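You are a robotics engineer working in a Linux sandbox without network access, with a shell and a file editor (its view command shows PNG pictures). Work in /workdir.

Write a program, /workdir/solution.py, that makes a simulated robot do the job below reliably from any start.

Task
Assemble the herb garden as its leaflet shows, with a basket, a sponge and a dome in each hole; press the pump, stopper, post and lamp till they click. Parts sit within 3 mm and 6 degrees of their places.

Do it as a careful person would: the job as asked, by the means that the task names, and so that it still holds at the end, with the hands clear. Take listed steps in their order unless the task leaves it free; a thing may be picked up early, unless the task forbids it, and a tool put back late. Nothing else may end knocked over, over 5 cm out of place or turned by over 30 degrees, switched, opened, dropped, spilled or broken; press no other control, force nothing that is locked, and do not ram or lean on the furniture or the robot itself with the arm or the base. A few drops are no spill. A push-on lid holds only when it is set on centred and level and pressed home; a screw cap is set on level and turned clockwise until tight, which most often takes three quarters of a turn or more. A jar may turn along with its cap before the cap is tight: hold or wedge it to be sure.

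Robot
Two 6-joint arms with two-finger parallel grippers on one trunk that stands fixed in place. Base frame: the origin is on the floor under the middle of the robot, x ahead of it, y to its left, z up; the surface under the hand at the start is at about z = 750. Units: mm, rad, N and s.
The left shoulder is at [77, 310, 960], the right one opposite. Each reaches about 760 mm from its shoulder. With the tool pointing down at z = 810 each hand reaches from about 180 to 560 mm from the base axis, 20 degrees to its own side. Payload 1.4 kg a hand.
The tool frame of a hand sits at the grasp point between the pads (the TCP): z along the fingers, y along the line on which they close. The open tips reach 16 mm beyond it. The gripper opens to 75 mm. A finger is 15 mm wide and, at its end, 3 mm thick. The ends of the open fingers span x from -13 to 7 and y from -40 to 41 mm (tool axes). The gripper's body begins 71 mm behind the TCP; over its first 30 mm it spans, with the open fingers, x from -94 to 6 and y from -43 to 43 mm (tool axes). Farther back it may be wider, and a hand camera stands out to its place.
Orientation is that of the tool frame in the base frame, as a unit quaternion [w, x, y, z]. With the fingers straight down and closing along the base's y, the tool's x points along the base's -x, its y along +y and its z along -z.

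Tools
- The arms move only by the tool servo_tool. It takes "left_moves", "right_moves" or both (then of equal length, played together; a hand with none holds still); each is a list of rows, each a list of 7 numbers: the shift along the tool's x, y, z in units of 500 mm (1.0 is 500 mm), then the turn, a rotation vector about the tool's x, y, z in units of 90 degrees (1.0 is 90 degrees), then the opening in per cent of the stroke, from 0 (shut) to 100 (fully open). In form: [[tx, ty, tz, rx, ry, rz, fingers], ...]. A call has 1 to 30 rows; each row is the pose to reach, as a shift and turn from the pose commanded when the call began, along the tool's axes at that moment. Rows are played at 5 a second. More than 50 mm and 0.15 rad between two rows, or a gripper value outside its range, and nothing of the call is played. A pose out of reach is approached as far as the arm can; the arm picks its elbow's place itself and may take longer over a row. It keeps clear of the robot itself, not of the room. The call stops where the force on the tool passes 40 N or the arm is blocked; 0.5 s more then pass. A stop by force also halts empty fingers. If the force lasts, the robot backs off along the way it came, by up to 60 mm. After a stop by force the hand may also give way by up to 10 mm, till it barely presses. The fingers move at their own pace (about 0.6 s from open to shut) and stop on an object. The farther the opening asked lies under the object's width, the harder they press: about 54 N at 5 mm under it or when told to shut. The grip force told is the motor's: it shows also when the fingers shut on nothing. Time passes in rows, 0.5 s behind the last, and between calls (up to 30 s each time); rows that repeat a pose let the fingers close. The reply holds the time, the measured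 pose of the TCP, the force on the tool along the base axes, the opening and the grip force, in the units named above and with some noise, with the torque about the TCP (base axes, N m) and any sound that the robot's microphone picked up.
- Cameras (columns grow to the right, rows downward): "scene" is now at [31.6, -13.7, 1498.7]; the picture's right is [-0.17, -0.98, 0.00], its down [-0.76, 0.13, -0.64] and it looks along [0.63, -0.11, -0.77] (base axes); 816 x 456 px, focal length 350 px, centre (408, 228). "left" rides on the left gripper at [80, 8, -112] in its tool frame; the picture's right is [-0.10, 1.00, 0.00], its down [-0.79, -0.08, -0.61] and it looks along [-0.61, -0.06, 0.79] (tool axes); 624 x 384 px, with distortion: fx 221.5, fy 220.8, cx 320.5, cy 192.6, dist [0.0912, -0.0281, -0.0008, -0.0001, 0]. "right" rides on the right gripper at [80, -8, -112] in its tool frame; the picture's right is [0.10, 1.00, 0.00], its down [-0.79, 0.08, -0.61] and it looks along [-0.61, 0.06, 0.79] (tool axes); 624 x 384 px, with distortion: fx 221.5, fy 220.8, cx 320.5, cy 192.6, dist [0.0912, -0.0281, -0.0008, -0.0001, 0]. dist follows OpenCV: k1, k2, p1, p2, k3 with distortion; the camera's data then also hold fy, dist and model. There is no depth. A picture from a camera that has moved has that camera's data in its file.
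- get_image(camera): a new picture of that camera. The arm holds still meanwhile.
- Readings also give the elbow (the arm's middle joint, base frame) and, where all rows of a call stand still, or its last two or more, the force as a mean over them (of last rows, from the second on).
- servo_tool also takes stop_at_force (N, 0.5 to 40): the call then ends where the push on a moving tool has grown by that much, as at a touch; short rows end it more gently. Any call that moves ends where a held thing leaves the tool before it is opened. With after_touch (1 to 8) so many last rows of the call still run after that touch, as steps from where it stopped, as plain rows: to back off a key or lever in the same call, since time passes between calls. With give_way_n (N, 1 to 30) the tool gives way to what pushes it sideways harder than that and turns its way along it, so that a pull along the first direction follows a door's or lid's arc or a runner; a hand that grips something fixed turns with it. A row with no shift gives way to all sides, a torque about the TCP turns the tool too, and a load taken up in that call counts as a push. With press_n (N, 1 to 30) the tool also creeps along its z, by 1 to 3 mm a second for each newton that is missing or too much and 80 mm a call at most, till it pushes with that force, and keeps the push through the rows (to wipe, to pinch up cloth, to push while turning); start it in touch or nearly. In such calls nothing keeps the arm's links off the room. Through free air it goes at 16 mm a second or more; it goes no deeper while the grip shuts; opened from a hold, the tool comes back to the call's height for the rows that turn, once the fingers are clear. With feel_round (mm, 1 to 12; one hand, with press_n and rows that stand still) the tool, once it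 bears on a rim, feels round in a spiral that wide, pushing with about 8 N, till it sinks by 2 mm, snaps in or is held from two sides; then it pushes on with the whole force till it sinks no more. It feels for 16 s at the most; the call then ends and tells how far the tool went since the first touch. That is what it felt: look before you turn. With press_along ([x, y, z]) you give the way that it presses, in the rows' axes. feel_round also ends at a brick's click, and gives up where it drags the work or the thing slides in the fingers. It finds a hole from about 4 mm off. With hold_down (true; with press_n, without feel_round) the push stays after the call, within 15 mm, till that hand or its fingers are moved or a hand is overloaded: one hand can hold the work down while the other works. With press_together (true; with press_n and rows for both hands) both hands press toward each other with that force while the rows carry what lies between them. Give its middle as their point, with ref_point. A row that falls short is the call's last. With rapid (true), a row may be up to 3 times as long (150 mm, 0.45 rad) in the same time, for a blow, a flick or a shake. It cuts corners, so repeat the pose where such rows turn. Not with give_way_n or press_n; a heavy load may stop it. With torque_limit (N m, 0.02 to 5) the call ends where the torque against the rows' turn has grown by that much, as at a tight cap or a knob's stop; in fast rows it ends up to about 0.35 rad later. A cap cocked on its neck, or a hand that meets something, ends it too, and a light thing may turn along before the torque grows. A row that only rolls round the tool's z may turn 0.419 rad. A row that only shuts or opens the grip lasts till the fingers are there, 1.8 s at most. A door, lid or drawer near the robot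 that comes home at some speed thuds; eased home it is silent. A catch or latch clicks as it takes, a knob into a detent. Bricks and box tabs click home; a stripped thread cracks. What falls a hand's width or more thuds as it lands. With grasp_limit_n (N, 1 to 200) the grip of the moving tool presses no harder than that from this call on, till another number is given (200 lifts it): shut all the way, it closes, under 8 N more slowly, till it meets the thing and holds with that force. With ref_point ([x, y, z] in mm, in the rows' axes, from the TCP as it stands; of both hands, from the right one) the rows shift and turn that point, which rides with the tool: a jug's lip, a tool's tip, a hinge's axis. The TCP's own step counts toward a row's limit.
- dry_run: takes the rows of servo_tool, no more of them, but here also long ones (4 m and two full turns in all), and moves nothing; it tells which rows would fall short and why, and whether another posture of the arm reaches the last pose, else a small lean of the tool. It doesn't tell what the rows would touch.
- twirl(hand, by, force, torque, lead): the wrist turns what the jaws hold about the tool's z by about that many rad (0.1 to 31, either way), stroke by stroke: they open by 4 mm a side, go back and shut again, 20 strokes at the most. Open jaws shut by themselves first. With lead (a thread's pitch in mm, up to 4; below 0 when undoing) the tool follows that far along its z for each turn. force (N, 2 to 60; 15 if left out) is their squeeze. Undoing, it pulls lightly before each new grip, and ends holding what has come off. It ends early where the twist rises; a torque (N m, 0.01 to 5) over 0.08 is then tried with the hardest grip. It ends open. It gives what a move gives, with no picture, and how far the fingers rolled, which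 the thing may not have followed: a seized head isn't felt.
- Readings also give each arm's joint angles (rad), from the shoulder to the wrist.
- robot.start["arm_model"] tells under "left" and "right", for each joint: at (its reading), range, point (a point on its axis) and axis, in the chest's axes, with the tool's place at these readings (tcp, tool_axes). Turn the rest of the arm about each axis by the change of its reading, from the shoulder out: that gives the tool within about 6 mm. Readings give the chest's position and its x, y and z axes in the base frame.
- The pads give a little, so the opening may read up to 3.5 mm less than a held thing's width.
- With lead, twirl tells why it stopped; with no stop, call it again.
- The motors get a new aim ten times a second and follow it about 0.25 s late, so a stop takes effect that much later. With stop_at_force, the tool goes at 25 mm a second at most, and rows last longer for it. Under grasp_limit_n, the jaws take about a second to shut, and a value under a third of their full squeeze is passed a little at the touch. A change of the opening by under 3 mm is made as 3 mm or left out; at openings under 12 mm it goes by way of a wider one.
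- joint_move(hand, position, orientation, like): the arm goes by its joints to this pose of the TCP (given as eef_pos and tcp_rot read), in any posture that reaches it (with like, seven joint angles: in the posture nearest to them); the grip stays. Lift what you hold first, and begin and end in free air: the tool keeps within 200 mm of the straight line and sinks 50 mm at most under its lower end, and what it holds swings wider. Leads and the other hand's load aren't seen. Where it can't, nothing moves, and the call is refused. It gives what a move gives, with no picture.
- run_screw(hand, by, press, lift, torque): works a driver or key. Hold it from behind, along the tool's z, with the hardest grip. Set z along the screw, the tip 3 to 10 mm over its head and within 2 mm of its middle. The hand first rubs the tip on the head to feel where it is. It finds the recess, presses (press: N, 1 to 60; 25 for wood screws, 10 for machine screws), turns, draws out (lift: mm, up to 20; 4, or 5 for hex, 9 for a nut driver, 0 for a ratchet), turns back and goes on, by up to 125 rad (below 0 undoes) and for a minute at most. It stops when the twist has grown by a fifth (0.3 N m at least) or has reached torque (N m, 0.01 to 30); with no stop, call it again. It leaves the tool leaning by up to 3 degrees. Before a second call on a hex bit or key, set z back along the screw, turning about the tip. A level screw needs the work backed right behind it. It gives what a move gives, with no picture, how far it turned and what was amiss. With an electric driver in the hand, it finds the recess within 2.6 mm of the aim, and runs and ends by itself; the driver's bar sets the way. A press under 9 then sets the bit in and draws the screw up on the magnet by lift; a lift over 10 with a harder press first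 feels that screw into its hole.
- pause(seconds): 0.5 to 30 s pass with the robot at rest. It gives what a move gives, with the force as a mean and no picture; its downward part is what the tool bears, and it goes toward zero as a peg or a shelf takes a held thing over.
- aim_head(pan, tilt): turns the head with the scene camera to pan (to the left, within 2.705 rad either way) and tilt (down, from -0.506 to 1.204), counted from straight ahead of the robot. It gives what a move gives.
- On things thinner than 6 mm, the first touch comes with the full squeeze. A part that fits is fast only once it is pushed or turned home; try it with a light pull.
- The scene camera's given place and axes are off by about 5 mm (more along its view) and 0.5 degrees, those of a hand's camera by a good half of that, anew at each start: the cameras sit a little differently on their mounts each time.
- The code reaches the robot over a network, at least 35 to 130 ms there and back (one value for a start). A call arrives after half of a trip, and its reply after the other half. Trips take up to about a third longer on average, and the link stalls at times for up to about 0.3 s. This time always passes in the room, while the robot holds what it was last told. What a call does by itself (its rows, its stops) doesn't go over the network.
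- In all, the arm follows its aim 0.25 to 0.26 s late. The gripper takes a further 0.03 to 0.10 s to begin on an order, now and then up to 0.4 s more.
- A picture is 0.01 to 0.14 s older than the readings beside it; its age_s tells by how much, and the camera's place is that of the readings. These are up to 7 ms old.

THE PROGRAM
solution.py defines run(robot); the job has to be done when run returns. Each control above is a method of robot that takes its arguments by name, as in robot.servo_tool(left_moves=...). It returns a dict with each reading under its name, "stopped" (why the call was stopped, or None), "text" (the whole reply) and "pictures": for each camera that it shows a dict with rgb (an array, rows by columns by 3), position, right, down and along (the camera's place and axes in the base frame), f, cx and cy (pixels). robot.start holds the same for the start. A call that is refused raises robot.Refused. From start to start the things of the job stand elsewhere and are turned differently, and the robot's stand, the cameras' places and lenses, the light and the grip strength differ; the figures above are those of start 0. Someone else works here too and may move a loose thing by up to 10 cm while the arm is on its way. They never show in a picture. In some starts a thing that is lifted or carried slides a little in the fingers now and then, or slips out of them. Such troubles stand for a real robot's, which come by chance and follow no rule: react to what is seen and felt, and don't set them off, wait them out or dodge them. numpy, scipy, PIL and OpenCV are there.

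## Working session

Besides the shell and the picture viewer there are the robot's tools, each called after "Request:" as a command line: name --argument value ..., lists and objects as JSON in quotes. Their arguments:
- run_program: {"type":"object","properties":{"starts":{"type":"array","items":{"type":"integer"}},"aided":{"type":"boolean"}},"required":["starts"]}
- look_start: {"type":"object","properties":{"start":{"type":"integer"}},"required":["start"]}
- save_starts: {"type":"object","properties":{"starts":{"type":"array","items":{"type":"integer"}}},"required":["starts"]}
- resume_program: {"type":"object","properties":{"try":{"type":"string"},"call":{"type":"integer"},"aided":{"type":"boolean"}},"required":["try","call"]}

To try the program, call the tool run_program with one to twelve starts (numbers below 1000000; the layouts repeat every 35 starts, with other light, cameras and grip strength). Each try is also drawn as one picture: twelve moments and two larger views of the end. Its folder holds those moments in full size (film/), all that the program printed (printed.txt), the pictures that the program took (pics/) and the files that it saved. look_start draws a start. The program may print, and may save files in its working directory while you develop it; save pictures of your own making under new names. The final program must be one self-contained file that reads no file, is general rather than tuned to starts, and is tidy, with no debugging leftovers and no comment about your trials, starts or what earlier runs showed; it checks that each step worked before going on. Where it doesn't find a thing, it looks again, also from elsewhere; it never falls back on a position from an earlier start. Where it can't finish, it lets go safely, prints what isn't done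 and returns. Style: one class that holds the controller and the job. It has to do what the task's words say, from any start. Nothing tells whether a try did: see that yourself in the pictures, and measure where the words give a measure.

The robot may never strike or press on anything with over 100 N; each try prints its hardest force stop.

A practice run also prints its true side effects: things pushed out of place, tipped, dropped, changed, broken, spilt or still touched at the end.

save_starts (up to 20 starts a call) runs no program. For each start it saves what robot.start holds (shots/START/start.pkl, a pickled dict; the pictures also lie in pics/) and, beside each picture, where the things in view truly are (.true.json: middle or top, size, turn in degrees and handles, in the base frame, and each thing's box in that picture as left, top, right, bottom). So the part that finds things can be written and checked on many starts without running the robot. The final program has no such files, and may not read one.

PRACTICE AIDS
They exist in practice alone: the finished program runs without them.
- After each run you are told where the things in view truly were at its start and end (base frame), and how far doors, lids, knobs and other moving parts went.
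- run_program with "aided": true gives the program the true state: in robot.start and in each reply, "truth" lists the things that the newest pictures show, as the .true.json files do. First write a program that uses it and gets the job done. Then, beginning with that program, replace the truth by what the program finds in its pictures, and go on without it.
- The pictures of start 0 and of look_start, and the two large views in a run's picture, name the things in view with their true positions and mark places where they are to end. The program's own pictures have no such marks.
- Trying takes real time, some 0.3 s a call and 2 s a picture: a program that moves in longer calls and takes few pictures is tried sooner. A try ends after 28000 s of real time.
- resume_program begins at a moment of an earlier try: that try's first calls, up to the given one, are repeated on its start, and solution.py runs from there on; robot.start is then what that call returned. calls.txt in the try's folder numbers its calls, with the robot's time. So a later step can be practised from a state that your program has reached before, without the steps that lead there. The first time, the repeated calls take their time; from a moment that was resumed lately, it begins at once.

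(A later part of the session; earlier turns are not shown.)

```bash
cd /workdir/src; cat a_geometry.py b_shapes.py c_camera.py
```

```text
"""Assembles the herb garden: pump, deck, stopper, baskets, sponges, domes, post and lamp.

Every part is known by its shape. Each picture is matched against these shapes, which tells at
once where the parts are, how a held part sits in the fingers and where the hand truly is.
Lengths are in mm; a pose is a 4 x 4 matrix in the base frame unless another frame is named.
"""
import itertools
from types import SimpleNamespace as Record

import cv2
import numpy as np
from scipy.linalg import block_diag
from scipy.spatial import ConvexHull
from scipy.spatial.transform import Rotation

# ---------------------------------------------------------------------------------- poses


def first(entry):
    return entry[0]


def among(thing, things):
    return any(thing is other for other in things)


def pose(place=(0, 0, 0), axes=np.eye(3)):
    T = np.eye(4)
    T[:3, :3], T[:3, 3] = axes, place
    return T


def shift(x=0.0, y=0.0, z=0.0):
    return pose((x, y, z))


def turn(axis, angle):
    """Pose turned about the x, y or z axis by an angle in rad."""
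    i, j = {'x': (1, 2), 'y': (2, 0), 'z': (0, 1)}[axis]
    T = np.eye(4)
    T[i, i] = T[j, j] = np.cos(angle)
    T[j, i], T[i, j] = np.sin(angle), -np.sin(angle)
    return T


def spin(degrees):
    return turn('z', np.radians(degrees))


def inv(T):
    return pose(-T[:3, :3].T @ T[:3, 3], T[:3, :3].T)


def apply(T, points):
    return np.asarray(points, float) @ T[:3, :3].T + T[:3, 3]


def unit(v):
    return v / np.maximum(np.linalg.norm(v, axis=-1, keepdims=True), 1e-9)


def from_twist(x):
    return pose(x[:3], Rotation.from_rotvec(x[3:6]).as_matrix())


def to_twist(T):
    return np.r_[T[:3, 3], Rotation.from_matrix(T[:3, :3]).as_rotvec()]


def heading(T):
    """Direction of a pose's x axis seen from above, in degrees."""
    return np.degrees(np.arctan2(T[1, 0], T[0, 0]))


def wrap(degrees):
    return (degrees + 180) % 360 - 180


def distance(A, B):
    return np.linalg.norm(A[:3, 3] - B[:3, 3])


def angle_between(A, B):
    return np.arccos(np.clip(((A[:3, :3] * B[:3, :3]).sum() - 1) / 2, -1, 1))


def derivative(place, state):
    """Twist of the pose place(state), in its own frame, per unit of each entry of the state."""
    back = inv(place(state))
    return np.transpose([to_twist(back @ place(state + step)) / 1e-4 for step in 1e-4 * np.eye(len(state))])


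def covariance(spread, frame=np.eye(4)):
    """Covariance of a pose whose shifts and turns have this spread in a frame that rides on it."""
    axes = frame[:3, :3]
    moved = np.block([[axes, np.cross(frame[:3, 3], axes.T).T], [np.zeros((3, 3)), axes]]) * spread
    return moved @ moved.T


def lean(T):
    """Angle between a pose's z axis and the vertical, in degrees."""
    return np.degrees(np.arccos(np.clip(T[2, 2], -1, 1)))


def level(T):
    """The frame at a pose's origin that has the base's axes, relative to that pose."""
    return pose(axes=T[:3, :3].T)


def tool(yaw, tilt):
    """Fingers down, leaning outward by tilt toward the direction yaw (degrees)."""
    return spin(yaw) @ turn('y', np.pi - np.radians(tilt))


# --------------------------------------------------------------------------------- shapes

# Log brightness, log red/green and log blue/green of each material, then their spreads.
# LIT stands for the brighter, upward side of a crease within one material.
WHITE, BLACK, SLATE, GREEN, BLUE, BROWN, CLEAR, WOOD, STEEL, LIT = range(10)
TONE, SPREAD = np.split(np.float32([
    [5.3, .05, -.07, .40, .10, .12], [3.6, .08, -.08, .65, .13, .16], [4.0, .04, -.04, .60, .10, .15],
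    [4.5, -.45, -.52, .60, .22, .25], [4.7, -.36, .33, .60, .22, .25], [3.7, .29, -.30, .55, .13, .17],
    [5.0, -.05, -.03, .45, .17, .17], [5.0, .24, -.43, .45, .11, .13], [4.7, .06, -.08, .50, .15, .18],
    [7.0, 0, 0, .5, 99, 99]]), 2, 1)


def circle(radius, z, x=0.0, y=0.0):
    angle = np.arange(36) * 2 * np.pi / 36
    return np.c_[x + radius * np.cos(angle), y + radius * np.sin(angle), np.full(36, float(z))]


def oblong(width, depth, z, x=0.0, y=0.0, corner=0.0):
    points = []
    for k, (a, b) in enumerate(((1, 1), (-1, 1), (-1, -1), (1, -1))):
        for angle in (np.linspace(0, 1, 6 if corner else 1) + k) * np.pi / 2:
            points.append((x + a * (width / 2 - corner) + corner * np.cos(angle),
                           y + b * (depth / 2 - corner) + corner * np.sin(angle), z))
    return np.array(points, float)


def hull(points):
    """Planes of the convex body round the points."""
    return np.unique(ConvexHull(np.reshape(points, (-1, 3))).equations.round(4), axis=0)


def loft(rings, material, rims=None, sides=True, hole=False, crease=False, solid=True, step=3.0):
    """Edges and body of the surface through rings listed from the bottom up.

    An edge point holds its place, direction, the normals of its two faces, whether it shows as
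    a crease, and its material. Of the rings, only those in rims give edges.
    """
    A = np.array(rings)
    B = np.roll(A, -1, 1)
    walls = unit(np.cross(B[:-1] - A[:-1] + B[1:] - A[1:], A[1:] - A[:-1] + B[1:] - B[:-1]))
    up = np.zeros_like(A[:1]) + (0, 0, 1)
    faces = np.concatenate([-up, -walls if hole else walls, up])
    lines = [(A[i], B[i], faces[i], faces[i + 1], crease and i == len(A) - 1)
             for i in (range(len(A)) if rims is None else rims)]
    if sides and not hole:
        lines += [(A[i], A[i + 1], np.roll(wall, 1, 0), wall, False) for i, wall in enumerate(walls)]
    edges = []
    for *line, creased in lines:
        for a, b, one, other in zip(*line):
            count = max(1, int(np.linalg.norm(b - a) / step + 0.53))
            edges += [np.r_[a + (k + .5) / count * (b - a), unit(b - a), one, other, creased, material]
                      for k in range(count)]
    thinned = A[:, ::3] if A.shape[1] > 24 else A
    return Record(edges=np.reshape(edges, (-1, 14)), hulls=[hull(thinned)] if solid and not hole else [])


def block(width, depth, low, high, material, x=0.0, y=0.0, corner=0.0, **options):
    return loft([oblong(width, depth, z, x, y, corner) for z in (low, high)], material, **options)


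def lathe(profile, material, x=0.0, y=0.0, **options):
    return loft([circle(radius, z, x, y) for radius, z in profile], material, **options)


def without(shape, x, y):
    """The shape less its edges within these ranges of x and y, where two faces run into one."""
    inside = (np.digitize(shape.edges[:, 0], x) == 1) & (np.digitize(shape.edges[:, 1], y) == 1)
    return Record(edges=shape.edges[~inside], hulls=shape.hulls, radius=shape.radius)


def frame(width, depth, wall, low, high):
    """Four walls that hide things and can be hit, but give no edges."""
    plain = dict(material=WHITE, rims=(), sides=False)
    return join(*[part for side in (-.5, .5) for part in (
        block(width - wall, wall, low, high, y=side * (depth - wall), **plain),
        block(wall, depth - wall, low, high, x=side * (width - wall), **plain))])


def join(*parts):
    edges = np.vstack([part.edges for part in parts])
    return Record(edges=edges, hulls=[h for part in parts for h in part.hulls],
                  radius=np.linalg.norm(edges[:, :3], axis=1).max(initial=0))


# ------------------------------------------------------------------------------- pictures

EDGE_WEIGHT = .4  # neighbouring edge points share their errors
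EDGE_BIAS = 1.2  # pixels by which blur and glare may swell or shrink a thing all round


def tone(rgb):
    log = np.log(rgb + 8)
    return np.stack([log.mean(-1), log[..., 0] - log[..., 1], log[..., 2] - log[..., 1]], -1)


def unlike(tones, material):
    """How far tones lie from a material's, in units of its spread."""
    return np.sqrt(((tones - TONE[material]) / SPREAD[material]) ** 2 @ np.ones(3, np.float32))


def balance(picture):
    """Gains of red, green and blue that give the trays' wood its usual colour, or None without wood."""
    rgb = cv2.blur(picture['rgb'].astype(np.float32), (5, 5))[::3, ::3].reshape(-1, 3)
    tones = tone(rgb)
    lit, warmth = tones[:, 0] > 4.2, tones[:, 1] - tones[:, 2]
    grey = np.median(tones[lit & (warmth < np.percentile(warmth[lit], 50))], 0)
    wood = rgb[(unlike(tones - (grey - TONE[WHITE]) * (0, 1, 1), WOOD) < 2.2) & (warmth > grey[1] - grey[2] + .4)]
    return np.float32((195, 154, 99) / np.median(wood, 0)) if len(wood) > 600 else None


def read_picture(picture, gains=1):
    u, _, v = np.linalg.svd(np.array([picture['right'], picture['down'], picture['along']], float).T)
    told = pose(picture['position'], u @ v)
    rgb = cv2.GaussianBlur(picture['rgb'].astype(np.float32), (0, 0), 0.7) * gains
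    tones = tone(rgb)
    return Record(rgb=rgb, far=np.array([unlike(tones, material) for material in range(len(TONE))]), told=told, T=told,
                  focal=np.array([picture['f'], picture.get('fy', picture['f'])]),
                  centre=np.array([picture['cx'], picture['cy']]), dist=picture.get('dist', np.zeros(5)))


def project(view, points):
    """Pixels of points given in the camera's frame."""
    depth = np.maximum(points[..., 2], 1)
    x, y = points[..., 0] / depth, points[..., 1] / depth
    k1, k2, p1, p2, k3 = view.dist
    r = np.minimum(x * x + y * y, 3.0)
    gain = 1 + r * (k1 + r * (k2 + r * k3))
    return np.stack([x * gain + 2 * p1 * x * y + p2 * (r + 2 * x * x),
                     y * gain + p1 * (r + 2 * y * y) + 2 * p2 * x * y], -1) * view.focal + view.centre


def in_picture(view, pixels):
    return ((pixels > 4) & (pixels < np.array(view.rgb.shape[1::-1]) - 5)).all(-1)


def sample(image, pixels):
    grid = pixels.reshape(-1, pixels.shape[-2], 2).astype(np.float32)
    values = cv2.remap(image, grid, None, cv2.INTER_LINEAR, borderMode=cv2.BORDER_REPLICATE)
    return values.reshape(*pixels.shape[:-1], -1)


def hidden(points, eye, hulls, margin):
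    """Which points lie behind one of the convex bodies, grown by the margin."""
    covered = np.zeros(len(points), bool)
    for planes in hulls:
        along = (points - eye) @ planes[:, :3].T + 1e-9
        cut = (margin - planes[:, :3] @ eye - planes[:, 3]) / along
        covered |= np.where(along < 0, cut, 0).max(1, initial=0) < np.where(along > 0, cut, 1).min(1, initial=1)
    return covered


def clearance(points, hulls):
    """Least distance from the points to the convex bodies; negative inside."""
    return min([(points @ planes[:, :3].T + planes[:, 3]).max(1).min() for planes in hulls], default=np.inf)


def outline(view, shape, T, covers=()):
    """Edge points that show of a shape at T, with the covers (shape, pose) in the way.

    Poses are in the camera's frame. The normals are in pixels and point into the material.
    """
    edges, eye = shape.edges, inv(T)[:3, 3]
    sight = unit(eye - edges[:, :3])
    one, other = (edges[:, 6:9] * sight).sum(1), (edges[:, 9:12] * sight).sum(1)
    creased = (edges[:, 12] > 0) & (one > .15) & (other > .15)
    index = np.flatnonzero(creased | ((one > 0) != (other > 0)))
    seen = apply(T, edges[index, :3])
    index = index[(seen[:, 2] > 20) & in_picture(view, project(view, seen))]
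    index = index[~hidden(edges[index, :3], eye, shape.hulls, -0.4)]
    for cover, place in covers:
        if len(index):
            back = inv(place)
            index = index[~hidden(apply(back @ T, edges[index, :3]), back[:3, 3], cover.hulls, 0.8)]
    points, along, one, other = np.split(edges[index, :12], 4, 1)
    creased, bend = creased[index], (one * other).sum(1, keepdims=True)
    along = np.where(bend > .8, unit(np.cross(one + other, sight[index])), along)
    inward = np.where(creased[:, None], other * bend - one, -one - other)
    pixels = project(view, apply(T, points))
    normals = unit(project(view, apply(T, points + .1 * along)) - pixels)[:, ::-1] * (-1, 1)
    normals *= np.sign(((project(view, apply(T, points + .1 * inward)) - pixels) * normals).sum(1))[:, None]
    return Record(index=index, points=points, pixels=pixels, normals=normals,
                  material=np.where(creased, LIT, edges[index, 13]).astype(int))


def find_edges(view, line, reach):
    """For each outline point the offset (pixels) to the fitting edge nearby, and its weight."""
    steps = np.arange(-reach - 1.5, reach + 1.6, .5)
    across = line.pixels[:, None] + steps[:, None] * line.normals[:, None]
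    along = (line.normals[:, ::-1] * (-1, 1))[:, None]
    colour = sum(sample(view.rgb, across + k * along) for k in (-1, 0, 1)) / 3
    far = unlike(tone(colour), line.material[:, None])
    contrast = np.linalg.norm(colour[:, 4:] - colour[:, :-4], axis=-1)
    before, middle, after = contrast[:, :-2], contrast[:, 1:-1], contrast[:, 2:]
    weight = np.clip((middle - 5) / 20, 0, 1) * np.clip((far[:, :-6] - far[:, 6:]) / .2, 0, 1)
    weight *= (middle >= before) & (middle > after)
    best = np.arange(len(weight)), (weight * middle ** .3 * np.exp(-.5 * (steps[3:-3] / reach) ** 2)).argmax(1)
    curve = np.minimum(before[best] - 2 * middle[best] + after[best], -1e-6)
    return np.clip(steps[3:-3][best[1]] + .25 * (before[best] - after[best]) / curve, -reach, reach), weight[best]


def unlike_at(view, material, pixels):
    columns, rows = np.moveaxis(np.clip(pixels + .5, 0, np.array(view.rgb.shape[1::-1]) - 1).astype(int), -1, 0)
    return view.far[material, rows, columns]


def filling(view, material, pixels):
    """How well each set of pixels shows the material, from 0 to 1."""
    return (in_picture(view, pixels) / (1 + (unlike_at(view, material, pixels) / 1.7) ** 4)).mean(-1)


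def agreement(view, line, pixels, gap):
    """How well the outline would fit at each set of pixels, from 0 to 1."""
    inner = unlike_at(view, line.material, pixels + gap * line.normals)
    outer = unlike_at(view, line.material, pixels - gap * line.normals)
    alike = np.where(line.material == LIT, .5, 1 / (1 + (inner / 2.2) ** 4))
    return (alike * np.tanh(np.maximum(outer - inner, 0)) * in_picture(view, pixels)).mean(-1)


def slopes(view, line, T):
    """Pixels that each outline point moves along its normal per twist of the shape, and of the camera."""
    seen = apply(T, line.points)
    pull = np.stack([((project(view, seen + step) - line.pixels) * line.normals).sum(1)
                     for step in .01 * np.eye(3)], 1) / .01
    own = pull @ T[:3, :3]
    return np.c_[own, np.cross(line.points, own)], -np.c_[pull, np.cross(seen, pull)]


def trusted(weight, misfit, reach):
    return weight / (1 + (misfit * 2.5 / reach) ** 2) ** 2


def robust_step(slope, offset, weight, reach, prior, drift):
    """The step that best explains the offsets, outliers aside, and the information it rests on.

    prior is the information held before, about a point from which the estimate is off by drift.
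    """
    step = np.zeros(len(prior))
    for _ in range(4):
        weighted = slope.T * trusted(weight, offset - slope @ step, reach)
        total = prior + weighted @ slope
        step = np.linalg.solve(total, weighted @ offset - prior @ drift)
    return step, total
```

```bash
cd /workdir/src; cat d_kit.py f_move.py z_run.py
```

```text
# -------------------------------------------------------------------------------- the kit

TABLE, TRAY_FLOOR, TRAY_RIM, TANK_RIM = 750.0, 24.0, 30.0, 75.0
HOLES = [(x, y) for y in (29, -29) for x in (-66, 66)]
FILLER, PEG = (0, -42), (0, 82.5)

# A part's frame has its origin under its middle (the lamp's: under its cap) and z upward.
TOP = dict(material=LIT, rims=(1,), crease=True, sides=False)
UNSEEN = dict(material=LIT, rims=(), sides=False)
TRAY = join(block(279.6, 320.2, 29.5, 30, WOOD, corner=11, sides=False, solid=False, step=10))
PIN = dict(width=18, depth=12, material=BLACK, corner=2, step=2)
COVERED_TANK = join(without(join(block(240, 135, 0, 75, corner=14, solid=False, step=5, **TOP),
                                 block(36, 31, 0, 75, y=82, **TOP)), (-18.5, 18.5), (66, 69)),
                    frame(240, 135, 4, 0, 75), block(232, 127, 0, 6, **UNSEEN), block(low=75, high=96.5, y=PEG[1], **PIN))
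TANK = join(COVERED_TANK, block(231, 126, 6, 75, corner=10, hole=True, step=5, **TOP), frame(50, 40, 3, 6, 12),
            block(50, 40, 6, 12, GREEN, solid=False), block(43, 33.5, 6, 12, GREEN, hole=True))
PUMP = join(block(40.4, 30.4, 1.5, 29.5, SLATE, crease=True, step=2), lathe([(4, 30), (4, 42)], **UNSEEN))
DECK = join(block(230, 125.5, 0, 6, GREEN, corner=10, sides=False, step=6),
            *[lathe([(17, 0), (17, 6)], GREEN, *hole, hole=True, rims=(1,)) for hole in HOLES],
            lathe([(9.8, 0), (9.8, 6)], GREEN, *FILLER, hole=True, rims=(1,)), block(12, 34, 6, 27, y=5, **UNSEEN))
STOPPER = join(lathe([(12.4, 7.4), (12.5, 19.8)], BLUE, crease=True), lathe([(9, 1), (9.5, 8)], BLUE, rims=(0,)))
COLLAR = join(lathe([(19.8, 36), (19.9, 43), (18.5, 47.8)], BLACK, crease=True), lathe([(16, 36), (16, 48)], hole=True, **TOP))
BASKET = join(COLLAR, lathe([(10.4, .3), (16, 36)], BLACK, rims=(0,)))
RACK = lathe([(30, 0), (30, 19)], **UNSEEN)
RACKED_BASKET = join(RACK, COLLAR, lathe([(15, 20), (15.5, 36)], BLACK, rims=(0,), sides=False))
DIMPLE = lathe([(3.6, 50), (3.6, 55)], hole=True, **TOP)
SPONGE = join(lathe([(6.8, .2), (11.5, 30), (12.3, 42), (12.4, 54.7)], BROWN, crease=True), DIMPLE)
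RACKED_SPONGE = join(RACK, lathe([(11.9, 20), (13.6, 55)], BROWN, crease=True), DIMPLE)
DOME = join(lathe([(24, .3), (23.7, 25.4), (22.1, 31), (17.8, 34.6), (12, 36)], CLEAR))
POST = join(block(27, 21, 0, 160, STEEL, crease=True, step=4), block(low=160, high=181.5, **PIN))
LAMP = without(join(block(198.6, 47.5, 0, 16.2, y=-82.5, corner=12, step=5, **TOP), block(28, 45.5, 0, 16.2, y=-36.3, **TOP),
                    block(32.4, 27.3, 0, 27.7, step=2, **TOP)), (-13.5, 13.5), (-62, -56))

# core: radius and height of a disc that shows the part's material from anywhere above.
# repeat: the turn after which it looks the same, 0 if it is round.
KINDS = dict(
    tray=Record(count=2, shape=TRAY, material=WOOD, core=(125, 24), repeat=180),
    tank=Record(count=1, shape=TANK, material=WHITE, core=(55, 50), repeat=360),
    deck=Record(count=1, shape=DECK, material=GREEN, core=(50, 4), repeat=360),
    lamp=Record(count=1, shape=LAMP, material=WHITE, core=(10, 24), repeat=360),
    post=Record(count=1, shape=POST, material=STEEL, core=(8, 110), repeat=180),
    stopper=Record(count=1, shape=STOPPER, material=BLUE, core=(10, 18), repeat=0),
    dome=Record(count=4, shape=DOME, material=CLEAR, core=(18, 24), repeat=0),
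    basket=Record(count=4, shape=BASKET, material=BLACK, core=(17, 44), repeat=0),
    sponge=Record(count=4, shape=SPONGE, material=BROWN, core=(9, 42), repeat=0),
    pump=Record(count=1, shape=PUMP, material=SLATE, core=(14, 24), repeat=180))
RACKED = dict(basket=RACKED_BASKET, sponge=RACKED_SPONGE)

# How each part is held. widths: by the direction (degrees) in which the hand faces it; y and tip: the place
# of the pinch and the height of the fingertips on it; lift: how far above that the fingers are clear of it;
# force: of the grip.
GRIPS = dict(
    tank=Record(widths={0: 12, 90: 18, 180: 12, 270: 18}, y=PEG[1], tip=83, lift=40, force=200),
    pump=Record(widths={0: 32, 90: 42}, y=0, tip=14, lift=46, force=200),
    deck=Record(widths={90: 14, 270: 14}, y=2, tip=10, lift=40, force=200),
    stopper=Record(widths={0: 26}, y=0, tip=11.5, lift=40, force=200),
    basket=Record(widths={0: 40}, y=0, tip=38, lift=40, force=10),
    sponge=Record(widths={0: 27}, y=0, tip=43, lift=40, force=5),
    dome=Record(widths={0: 47}, y=0, tip=9, lift=46, force=8),
    post=Record(widths={0: 21, 90: 27}, y=0, tip=112, lift=88, force=200),
    lamp=Record(widths={90: 32, 270: 32}, y=-4, tip=7.5, lift=40, force=200))
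# How each part goes in. play: how far off its seat it may start. Heights over the seat: arrive, where it is
# clear of the tank; hover, from which it is lowered; stages, each an aim and the height that it must then be
# under; proud, up to which it counts as seated.
FITS = dict(
    pump=Record(play=.7, arrive=90, hover=16, stages=[(-2, 4.5)], proud=4.5),
    deck=Record(play=.6, arrive=31, hover=16, stages=[(-4, 6)], proud=2.5),
    stopper=Record(play=.7, arrive=32, hover=17, stages=[(-1, 5)], proud=5),
    basket=Record(play=1.2, arrive=60, hover=45, stages=[(26, 33), (2, 8)], proud=6),
    sponge=Record(play=1.2, arrive=70, hover=55, stages=[(36, 43), (13, 19)], proud=6),
    dome=Record(play=.8, arrive=37, hover=22, stages=[(2, 7.5)], proud=5),
    post=Record(play=.7, arrive=61, hover=31, stages=[(12, 19), (3, 12)], proud=12),
    lamp=Record(play=.7, arrive=46, hover=31, stages=[(12, 19), (8, 17)], proud=15))
TILTS = (*range(0, 50, 6), -6, -12, -18, -24)  # degrees by which the fingers may point ahead
PINCH, FINGERTIPS = shift(-1, 0, 10), shift(4, 0, 16)  # in the tool's frame

# The leaflet's steps: the part, what it sits on, and its seats there.
STEPS = [('pump', 'tank', [shift(z=6)]), ('deck', 'tank', [shift(z=68)]), ('stopper', 'deck', [shift(*FILLER, -2.5)]),
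         *[(name, 'deck', [shift(*hole, z) for hole in HOLES]) for name, z in (('basket', -30.5), ('sponge', -28), ('dome', 5.5))],
         ('post', 'tank', [shift(*PEG, 75)]), ('lamp', 'post', [shift(z=160)])]
CLICKING = ('pump', 'stopper', 'post', 'lamp')
# The height of the face on which a part is pressed, and the fingers' opening for it.
PRESSED = dict(pump=(30, 16), deck=(27, 0), stopper=(20, 0), post=(182, 0), lamp=(28, 0))
PUSHES = (4, 10, 15, 19, 23, 27, 31, 35)
TALL = ('post', 'lamp')  # their seats are hidden from the hand that holds them, and they are pressed in its grip

# Back edge (x) and thickness (y) of a finger along the tool's z; its front edge is at x = 6.
FINGER = [(-45, -44.7, 22.1), (-25, -34.4, 13.5), (-3, -20.8, 5.9), (10, -10.5, 4.0), (16, -5.0, 2.7)]
FINGERS = {side: join(loft([oblong(6 - back, thick, z, (6 + back) / 2, side * thick / 2) for z, back, thick in FINGER],
                           BLACK, rims=(4,), step=2), block(60, 30, -64, -45, x=-24, y=side * 15, **UNSEEN)) for side in (-1, 1)}
PALM = join(block(100, 130, -200, -64, x=-44, **UNSEEN))
HAND = join(PALM, block(100, 50, -175, -98, x=56, **UNSEEN), block(90, 90, -280, -200, x=-44, **UNSEEN))
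FINGER_POINTS = np.array([(x, y, z) for z in (16, 10, 3, -4, -12, -22, -33, -45, -60)
                          for back, thick in [[np.interp(z, *np.transpose(FINGER)[[0, k]]) for k in (1, 2)]]
                          for x in np.linspace(back - 2 - max(0, -45 - z), 7, 3 + (z < 0) + (z < -20)) for y in (0, thick)])
BODY_POINTS = np.array([*itertools.product(np.linspace(-94, 6, 11), np.linspace(-43, 43, 9), (-65,)),
                        *itertools.product((-94, -44, 6), (-43, -15, 15, 43), (-90, -115))])
CAMERA_POINTS = np.array([*itertools.product((72, 88, 105), (-24, 0, 24), (-101, -120, -140)),
                          *itertools.product((20, 45), (-15, 15), (-135, -165))])
AHEAD, BETWEEN_FINGERS = shift(2, 0, 178), shift(-92, 0, 187)  # places that a hand's camera sees well
MOUNTS = dict(left=from_twist([80, 7.9, -111.1, -.4968, -.548, 1.602]),
              right=from_twist([80, -7.9, -111.1, -.534, -.484, 1.4165]))

# -------------------------------------------------------------------------------- the arm

LOWEST = np.array([-2.583, -1.536, .035, -1.536, .035, -2.059])
HIGHEST = np.array([3.019, 2.059, 3.054, 1.536, 3.107, 2.059])
UPPER_ARM, FOREARM, FOREARM_SLANT = 264.0, np.hypot(245, 60), np.arctan2(245, 60)
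STIFFNESS = np.array([80, 80, 80, 10, 10, 10]) * 1e3  # N mm per rad
FRICTION = np.array([6, 15, 11, 10, 10, 8]) * 1e-3  # rad by which each joint trails its aim
TREMOR = FRICTION * (1, 1, -1, 1, 1, 1)
HELD_UP = 7  # mm over its goal at which a hand counts as resting on something
ROW_UNITS = np.array([500] * 3 + [np.pi / 2] * 3)
ROBOT_PLATE = hull([oblong(300, 760, z, x=-5) for z in (880, 915)])
WRIST_TO_TOOL = shift(44, 0, 166.3)


def shoulder(sign):
    """Foot of an arm; sign is 1 for the right arm and -1 for the left one."""
    return np.array([60.0, -300.0 * sign, 960.0])


def forward(sign, q):
    return (pose(shoulder(sign)) @ turn('z', sign * q[0]) @ shift(20) @ turn('y', q[1]) @ shift(z=UPPER_ARM)
            @ turn('y', q[2] - np.pi / 2) @ shift(245, 0, 60) @ turn('y', q[3]) @ shift(74)
            @ turn('z', sign * (np.pi / 2 - q[4])) @ turn('y', np.pi / 2) @ turn('z', sign * q[5]) @ WRIST_TO_TOOL)


def backward(sign, T):
    """Joint angles for a tool pose; beyond the reach, those of the stretched arm pointing there."""
    wrist = T[:3, 3] - T[:3, :3] @ WRIST_TO_TOOL[:3, 3] - shoulder(sign)
    swing = np.arctan2(wrist[1], wrist[0])
    local = turn('z', -swing) @ T
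    pitch, sway = np.arctan2(-local[2, 2], local[0, 2]), np.arcsin(np.clip(local[1, 2], -1, 1))
    out, up = np.hypot(*wrist[:2]) - 20 - 74 * np.cos(pitch), wrist[2] + 74 * np.sin(pitch)
    bend = np.arccos(np.clip((out ** 2 + up ** 2 - UPPER_ARM ** 2 - FOREARM ** 2) / (2 * UPPER_ARM * FOREARM), -1, 1))
    lift = np.arctan2(out, up) - np.arctan2(FOREARM * np.sin(bend), UPPER_ARM + FOREARM * np.cos(bend))
    rest = (turn('y', pitch) @ turn('z', sway) @ turn('y', np.pi / 2)).T @ local
    return np.array([sign * swing, lift, bend + np.pi / 2 - FOREARM_SLANT, pitch - lift - bend + FOREARM_SLANT,
                     np.pi / 2 - sign * sway, sign * np.arctan2(rest[1, 0], rest[0, 0])])


def leeway(q):
    """How far (rad) the joints are from their stops, and the elbow from being stretched."""
    return min((q - LOWEST).min(), (HIGHEST - q).min(), (q[2] - np.pi / 2 + FOREARM_SLANT - .25) / 2)


def jacobian(sign, q):
    """Shift and turn of the tool, along the base's axes, per rad of each joint."""
    return np.kron(np.eye(2), forward(sign, q)[:3, :3]) @ derivative(lambda joints: forward(sign, joints), q)


    # ----------------------------------------------------------------------------- moving

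    def send(self, arm, joints, grip=None, **options):
        """Plays a list of joint aims, a row each. A stop or a lost load raises an error."""
        arm.grip, self.last_moved = arm.grip if grip is None else grip, arm
        for start in range(0, len(joints), 30):
            poses = [forward(arm.sign, q) for q in joints[start:start + 30]]
            rows = [[*(to_twist(inv(arm.command) @ T) / ROW_UNITS).tolist(), arm.grip / .75] for T in poses]
            self.reading = self.robot.servo_tool(**{arm.name + '_moves': rows}, **options)
            heard, stopped, short = self.reading.get('heard', ''), self.reading['stopped'], 'out of reach' in self.reading['text']
            self.clicks += heard.count('snap') - heard.count('pop')
            arm.command = self.read_pose(arm) if stopped or short else poses[-1]
            if arm.held is not None and self.opening(arm) < arm.hold - 7:
                kind = arm.held.kind
                self.loosen(arm.held, None)
                raise RuntimeError(f'the {kind} slipped out of the fingers')
            if stopped or distance(arm.command, poses[-1]) > 25:
                raise RuntimeError(stopped or 'a pose is out of reach')

    def aim(self, arm):
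        return backward(arm.sign, arm.command)

    def rows_through(self, arm, corners, pace=35):
        """Joint aims from the present one through the corners, eased in and out, about pace mm apart."""
        corners = np.array([self.aim(arm), *corners])
        fine = np.vstack([np.linspace(a, b, 8, endpoint=False) for a, b in zip(corners, corners[1:])] + [corners[-1:]])
        poses = [forward(arm.sign, q) for q in fine]
        steps = [to_twist(inv(A) @ B) for A, B in zip(poses, poses[1:])]
        length = np.cumsum([0] + [max(np.linalg.norm(s[:3]), 330 * np.linalg.norm(s[3:]), 1e-6) for s in steps])
        speeds = np.ones(int(length[-1] / pace) + 3)
        speeds[[0, -1]], speeds[-2] = .4, .75
        marks = np.cumsum(speeds) / speeds.sum() * length[-1]
        return list(np.transpose([np.interp(marks, length, column) for column in fine.T]))

    def line_to(self, arm, goal):
        """Moves the tool straight to a pose and shakes it to rest there."""
        start = self.true_pose(arm, self.aim(arm))
        way = to_twist(inv(start) @ goal)
        corners = [self.joints_for(arm, start @ from_twist(way * share)) for share in (.25, .5, .75, 1)]
        self.send_shaking(arm, self.rows_through(arm, corners, 12))

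    def send_shaking(self, arm, rows, **options):
        """Plays the rows and ends with a fading tremor that frees the joints from their friction."""
        tremor = [rows[-1] + (-1) ** k * size * TREMOR for k, size in enumerate(np.linspace(1.8, .3, 8))]
        self.send(arm, rows + tremor + rows[-1:], **options)
        arm.command = arm.command @ from_twist(.7 * to_twist(inv(arm.command) @ self.read_pose(arm)))

    def glide(self, arm, goal, exact=False):
        """Moves the tool straight to a pose without a tremor, each joint's aim leading by its friction."""
        start = self.hand(arm)
        way = to_twist(inv(start) @ goal)
        count = int(max(np.linalg.norm(way[:3]), 200 * np.linalg.norm(way[3:])) / 10) + 2
        rows = [self.joints_for(arm, start @ from_twist(way * share))
                for share in np.sin(np.arange(1, count + 1) / count * np.pi / 2)]
        sense = np.clip((rows[-1] - self.joints(arm)) / .004, -1, 1)
        self.send(arm, [q + .85 * FRICTION * sense for q in rows])
        if exact and abs(self.miss(arm, goal)[2]) > 1.2:
            short = rows[-1] - self.joints(arm)
            self.send(arm, [self.aim(arm) + short * (short * sense > 0)] * 2)

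    def rise(self, arm, height=40):
        self.glide(arm, shift(z=height) @ self.hand(arm))

    def miss(self, arm, goal, point=PINCH):
        """How far a frame that rides on the tool is from where it would be at the goal, in the base's axes."""
        here, there = self.hand(arm) @ point, goal @ point
        return np.r_[here[:3, 3] - there[:3, 3], to_twist(here @ inv(there))[3:]]

    def settle(self, arm, goal, play, point=PINCH):
        """Brings the hand to rest at the goal, within the play unless something holds it up."""
        clicks = self.clicks
        for attempt in range(5):
            miss = self.miss(arm, goal, point)
            there = np.hypot(*miss[:2]) < play and abs(miss[2]) < 3 and np.linalg.norm(miss[3:]) < .015
            if there or self.clicks > clicks or attempt > 1 and miss[2] > HELD_UP:
                break
            self.line_to(arm, goal)

    def relax(self, arm):
        """Takes the strain off an arm by aiming at where it is."""
        self.send(arm, self.rows_through(arm, [self.joints(arm)], 15))

    def squeeze(self, arm, opening, force=200):
        self.send(arm, [self.aim(arm)] * 2, grip=opening, grasp_limit_n=force)

    def room(self, arm, T, opening, load=None, ignore=()):
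        """Least gap between the hand at T, with a load given as (thing, pose in the tool's frame), and all else."""
        fingers = [(FINGER_POINTS + (0, opening / 2, 0)) * (1, side, 1) for side in (-1, 1)]
        carried = [] if load is None else [apply(load[1], load[0].shape.edges[::4, :3])]
        points = apply(T, np.vstack([BODY_POINTS, CAMERA_POINTS, *fingers, *carried]))
        told = forward(arm.sign, self.joints_for(arm, T))
        gaps = [(points[:, 2] - self.floor(points, rims=True)).min(), clearance(points, [ROBOT_PLATE]),
                clearance(apply(told, BODY_POINTS), [ROBOT_PLATE]) - 31,
                np.hypot(*(apply(told, CAMERA_POINTS) - shoulder(arm.sign)).T[:2]).min() - 72,
                (self.back_edge() + .2 * (points[:, 2] - TABLE) - points[:, 0]).min()]
        if not among(self.other(arm), ignore):
            gaps.append(clearance(apply(inv(self.hand(self.other(arm))), points), HAND.hulls) - 15)
        for thing in self.things:
            if thing.shape.hulls and thing is not arm.held and not among(thing, ignore):
                local = apply(inv(self.where(thing)), points)
                local = local[np.linalg.norm(local, axis=1) < thing.shape.radius + 40]
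                if len(local):
                    gaps.append(clearance(local, thing.shape.hulls))
        return min(gaps)

    def back_edge(self):
        """The leaflet and other things stand behind the trays; the hands keep in front of them."""
        return max([tray.T[0, 3] + 185 for tray in self.all('tray')], default=np.inf)

    def raised(self, arm, T, height):
        """Joints for a pose lifted to the height, and drawn in toward the shoulder as far as that takes."""
        inward = unit((shoulder(arm.sign) - T[:3, 3]) * (1, 1, 0))
        for pull in range(0, 300, 15):
            q = self.joints_for(arm, pose(pull * inward + (0, 0, max(0, height - T[2, 3]))) @ T)
            if leeway(q) > .05:
                return q
        return self.joints_for(arm, T)

    def travel(self, arm, goal, shake=False, **options):
        """Takes the hand to a pose by the lowest way that keeps it and its load clear of everything."""
        start, load = self.hand(arm), arm.held and (arm.held, arm.held.T)
        opening = self.opening(arm) if load else max(self.opening(arm), options.get('grip', 0))
        ends, best = [(T, self.room(arm, T, opening, load) - 2) for T in (start, goal)], (-np.inf, None)

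        def slack(T):
            return self.room(arm, T, opening, load) - min(25, *[gap + .25 * distance(T, end) for end, gap in ends])
        for height in (0, 860, 890, 920, 950, 990, 1030, 1070):
            corners = [self.raised(arm, T, height) for T in (start, goal) if T[2, 3] < height] + [self.joints_for(arm, goal)]
            least = min(slack(self.true_pose(arm, q)) for q in self.rows_through(arm, corners, 20)[1:])
            best = max(best, (least - height / 1000, corners), key=first)
            if least >= 0:
                break
        (self.send_shaking if shake else self.send)(arm, self.rows_through(arm, best[1], 28 if load else 38), **options)

    def park(self, arm):
        goal = pose((150, -560 * arm.sign, 1010)) @ tool(-60 * arm.sign, 8)
        if distance(self.hand(arm), goal) > 60:
            self.travel(arm, goal)

    def use(self, arm):
        """Clears the other arm out of the way of this one."""
        self.park(self.other(arm))
        self.last_arm = arm


def run(robot):
    HerbGarden(robot).assemble()
```

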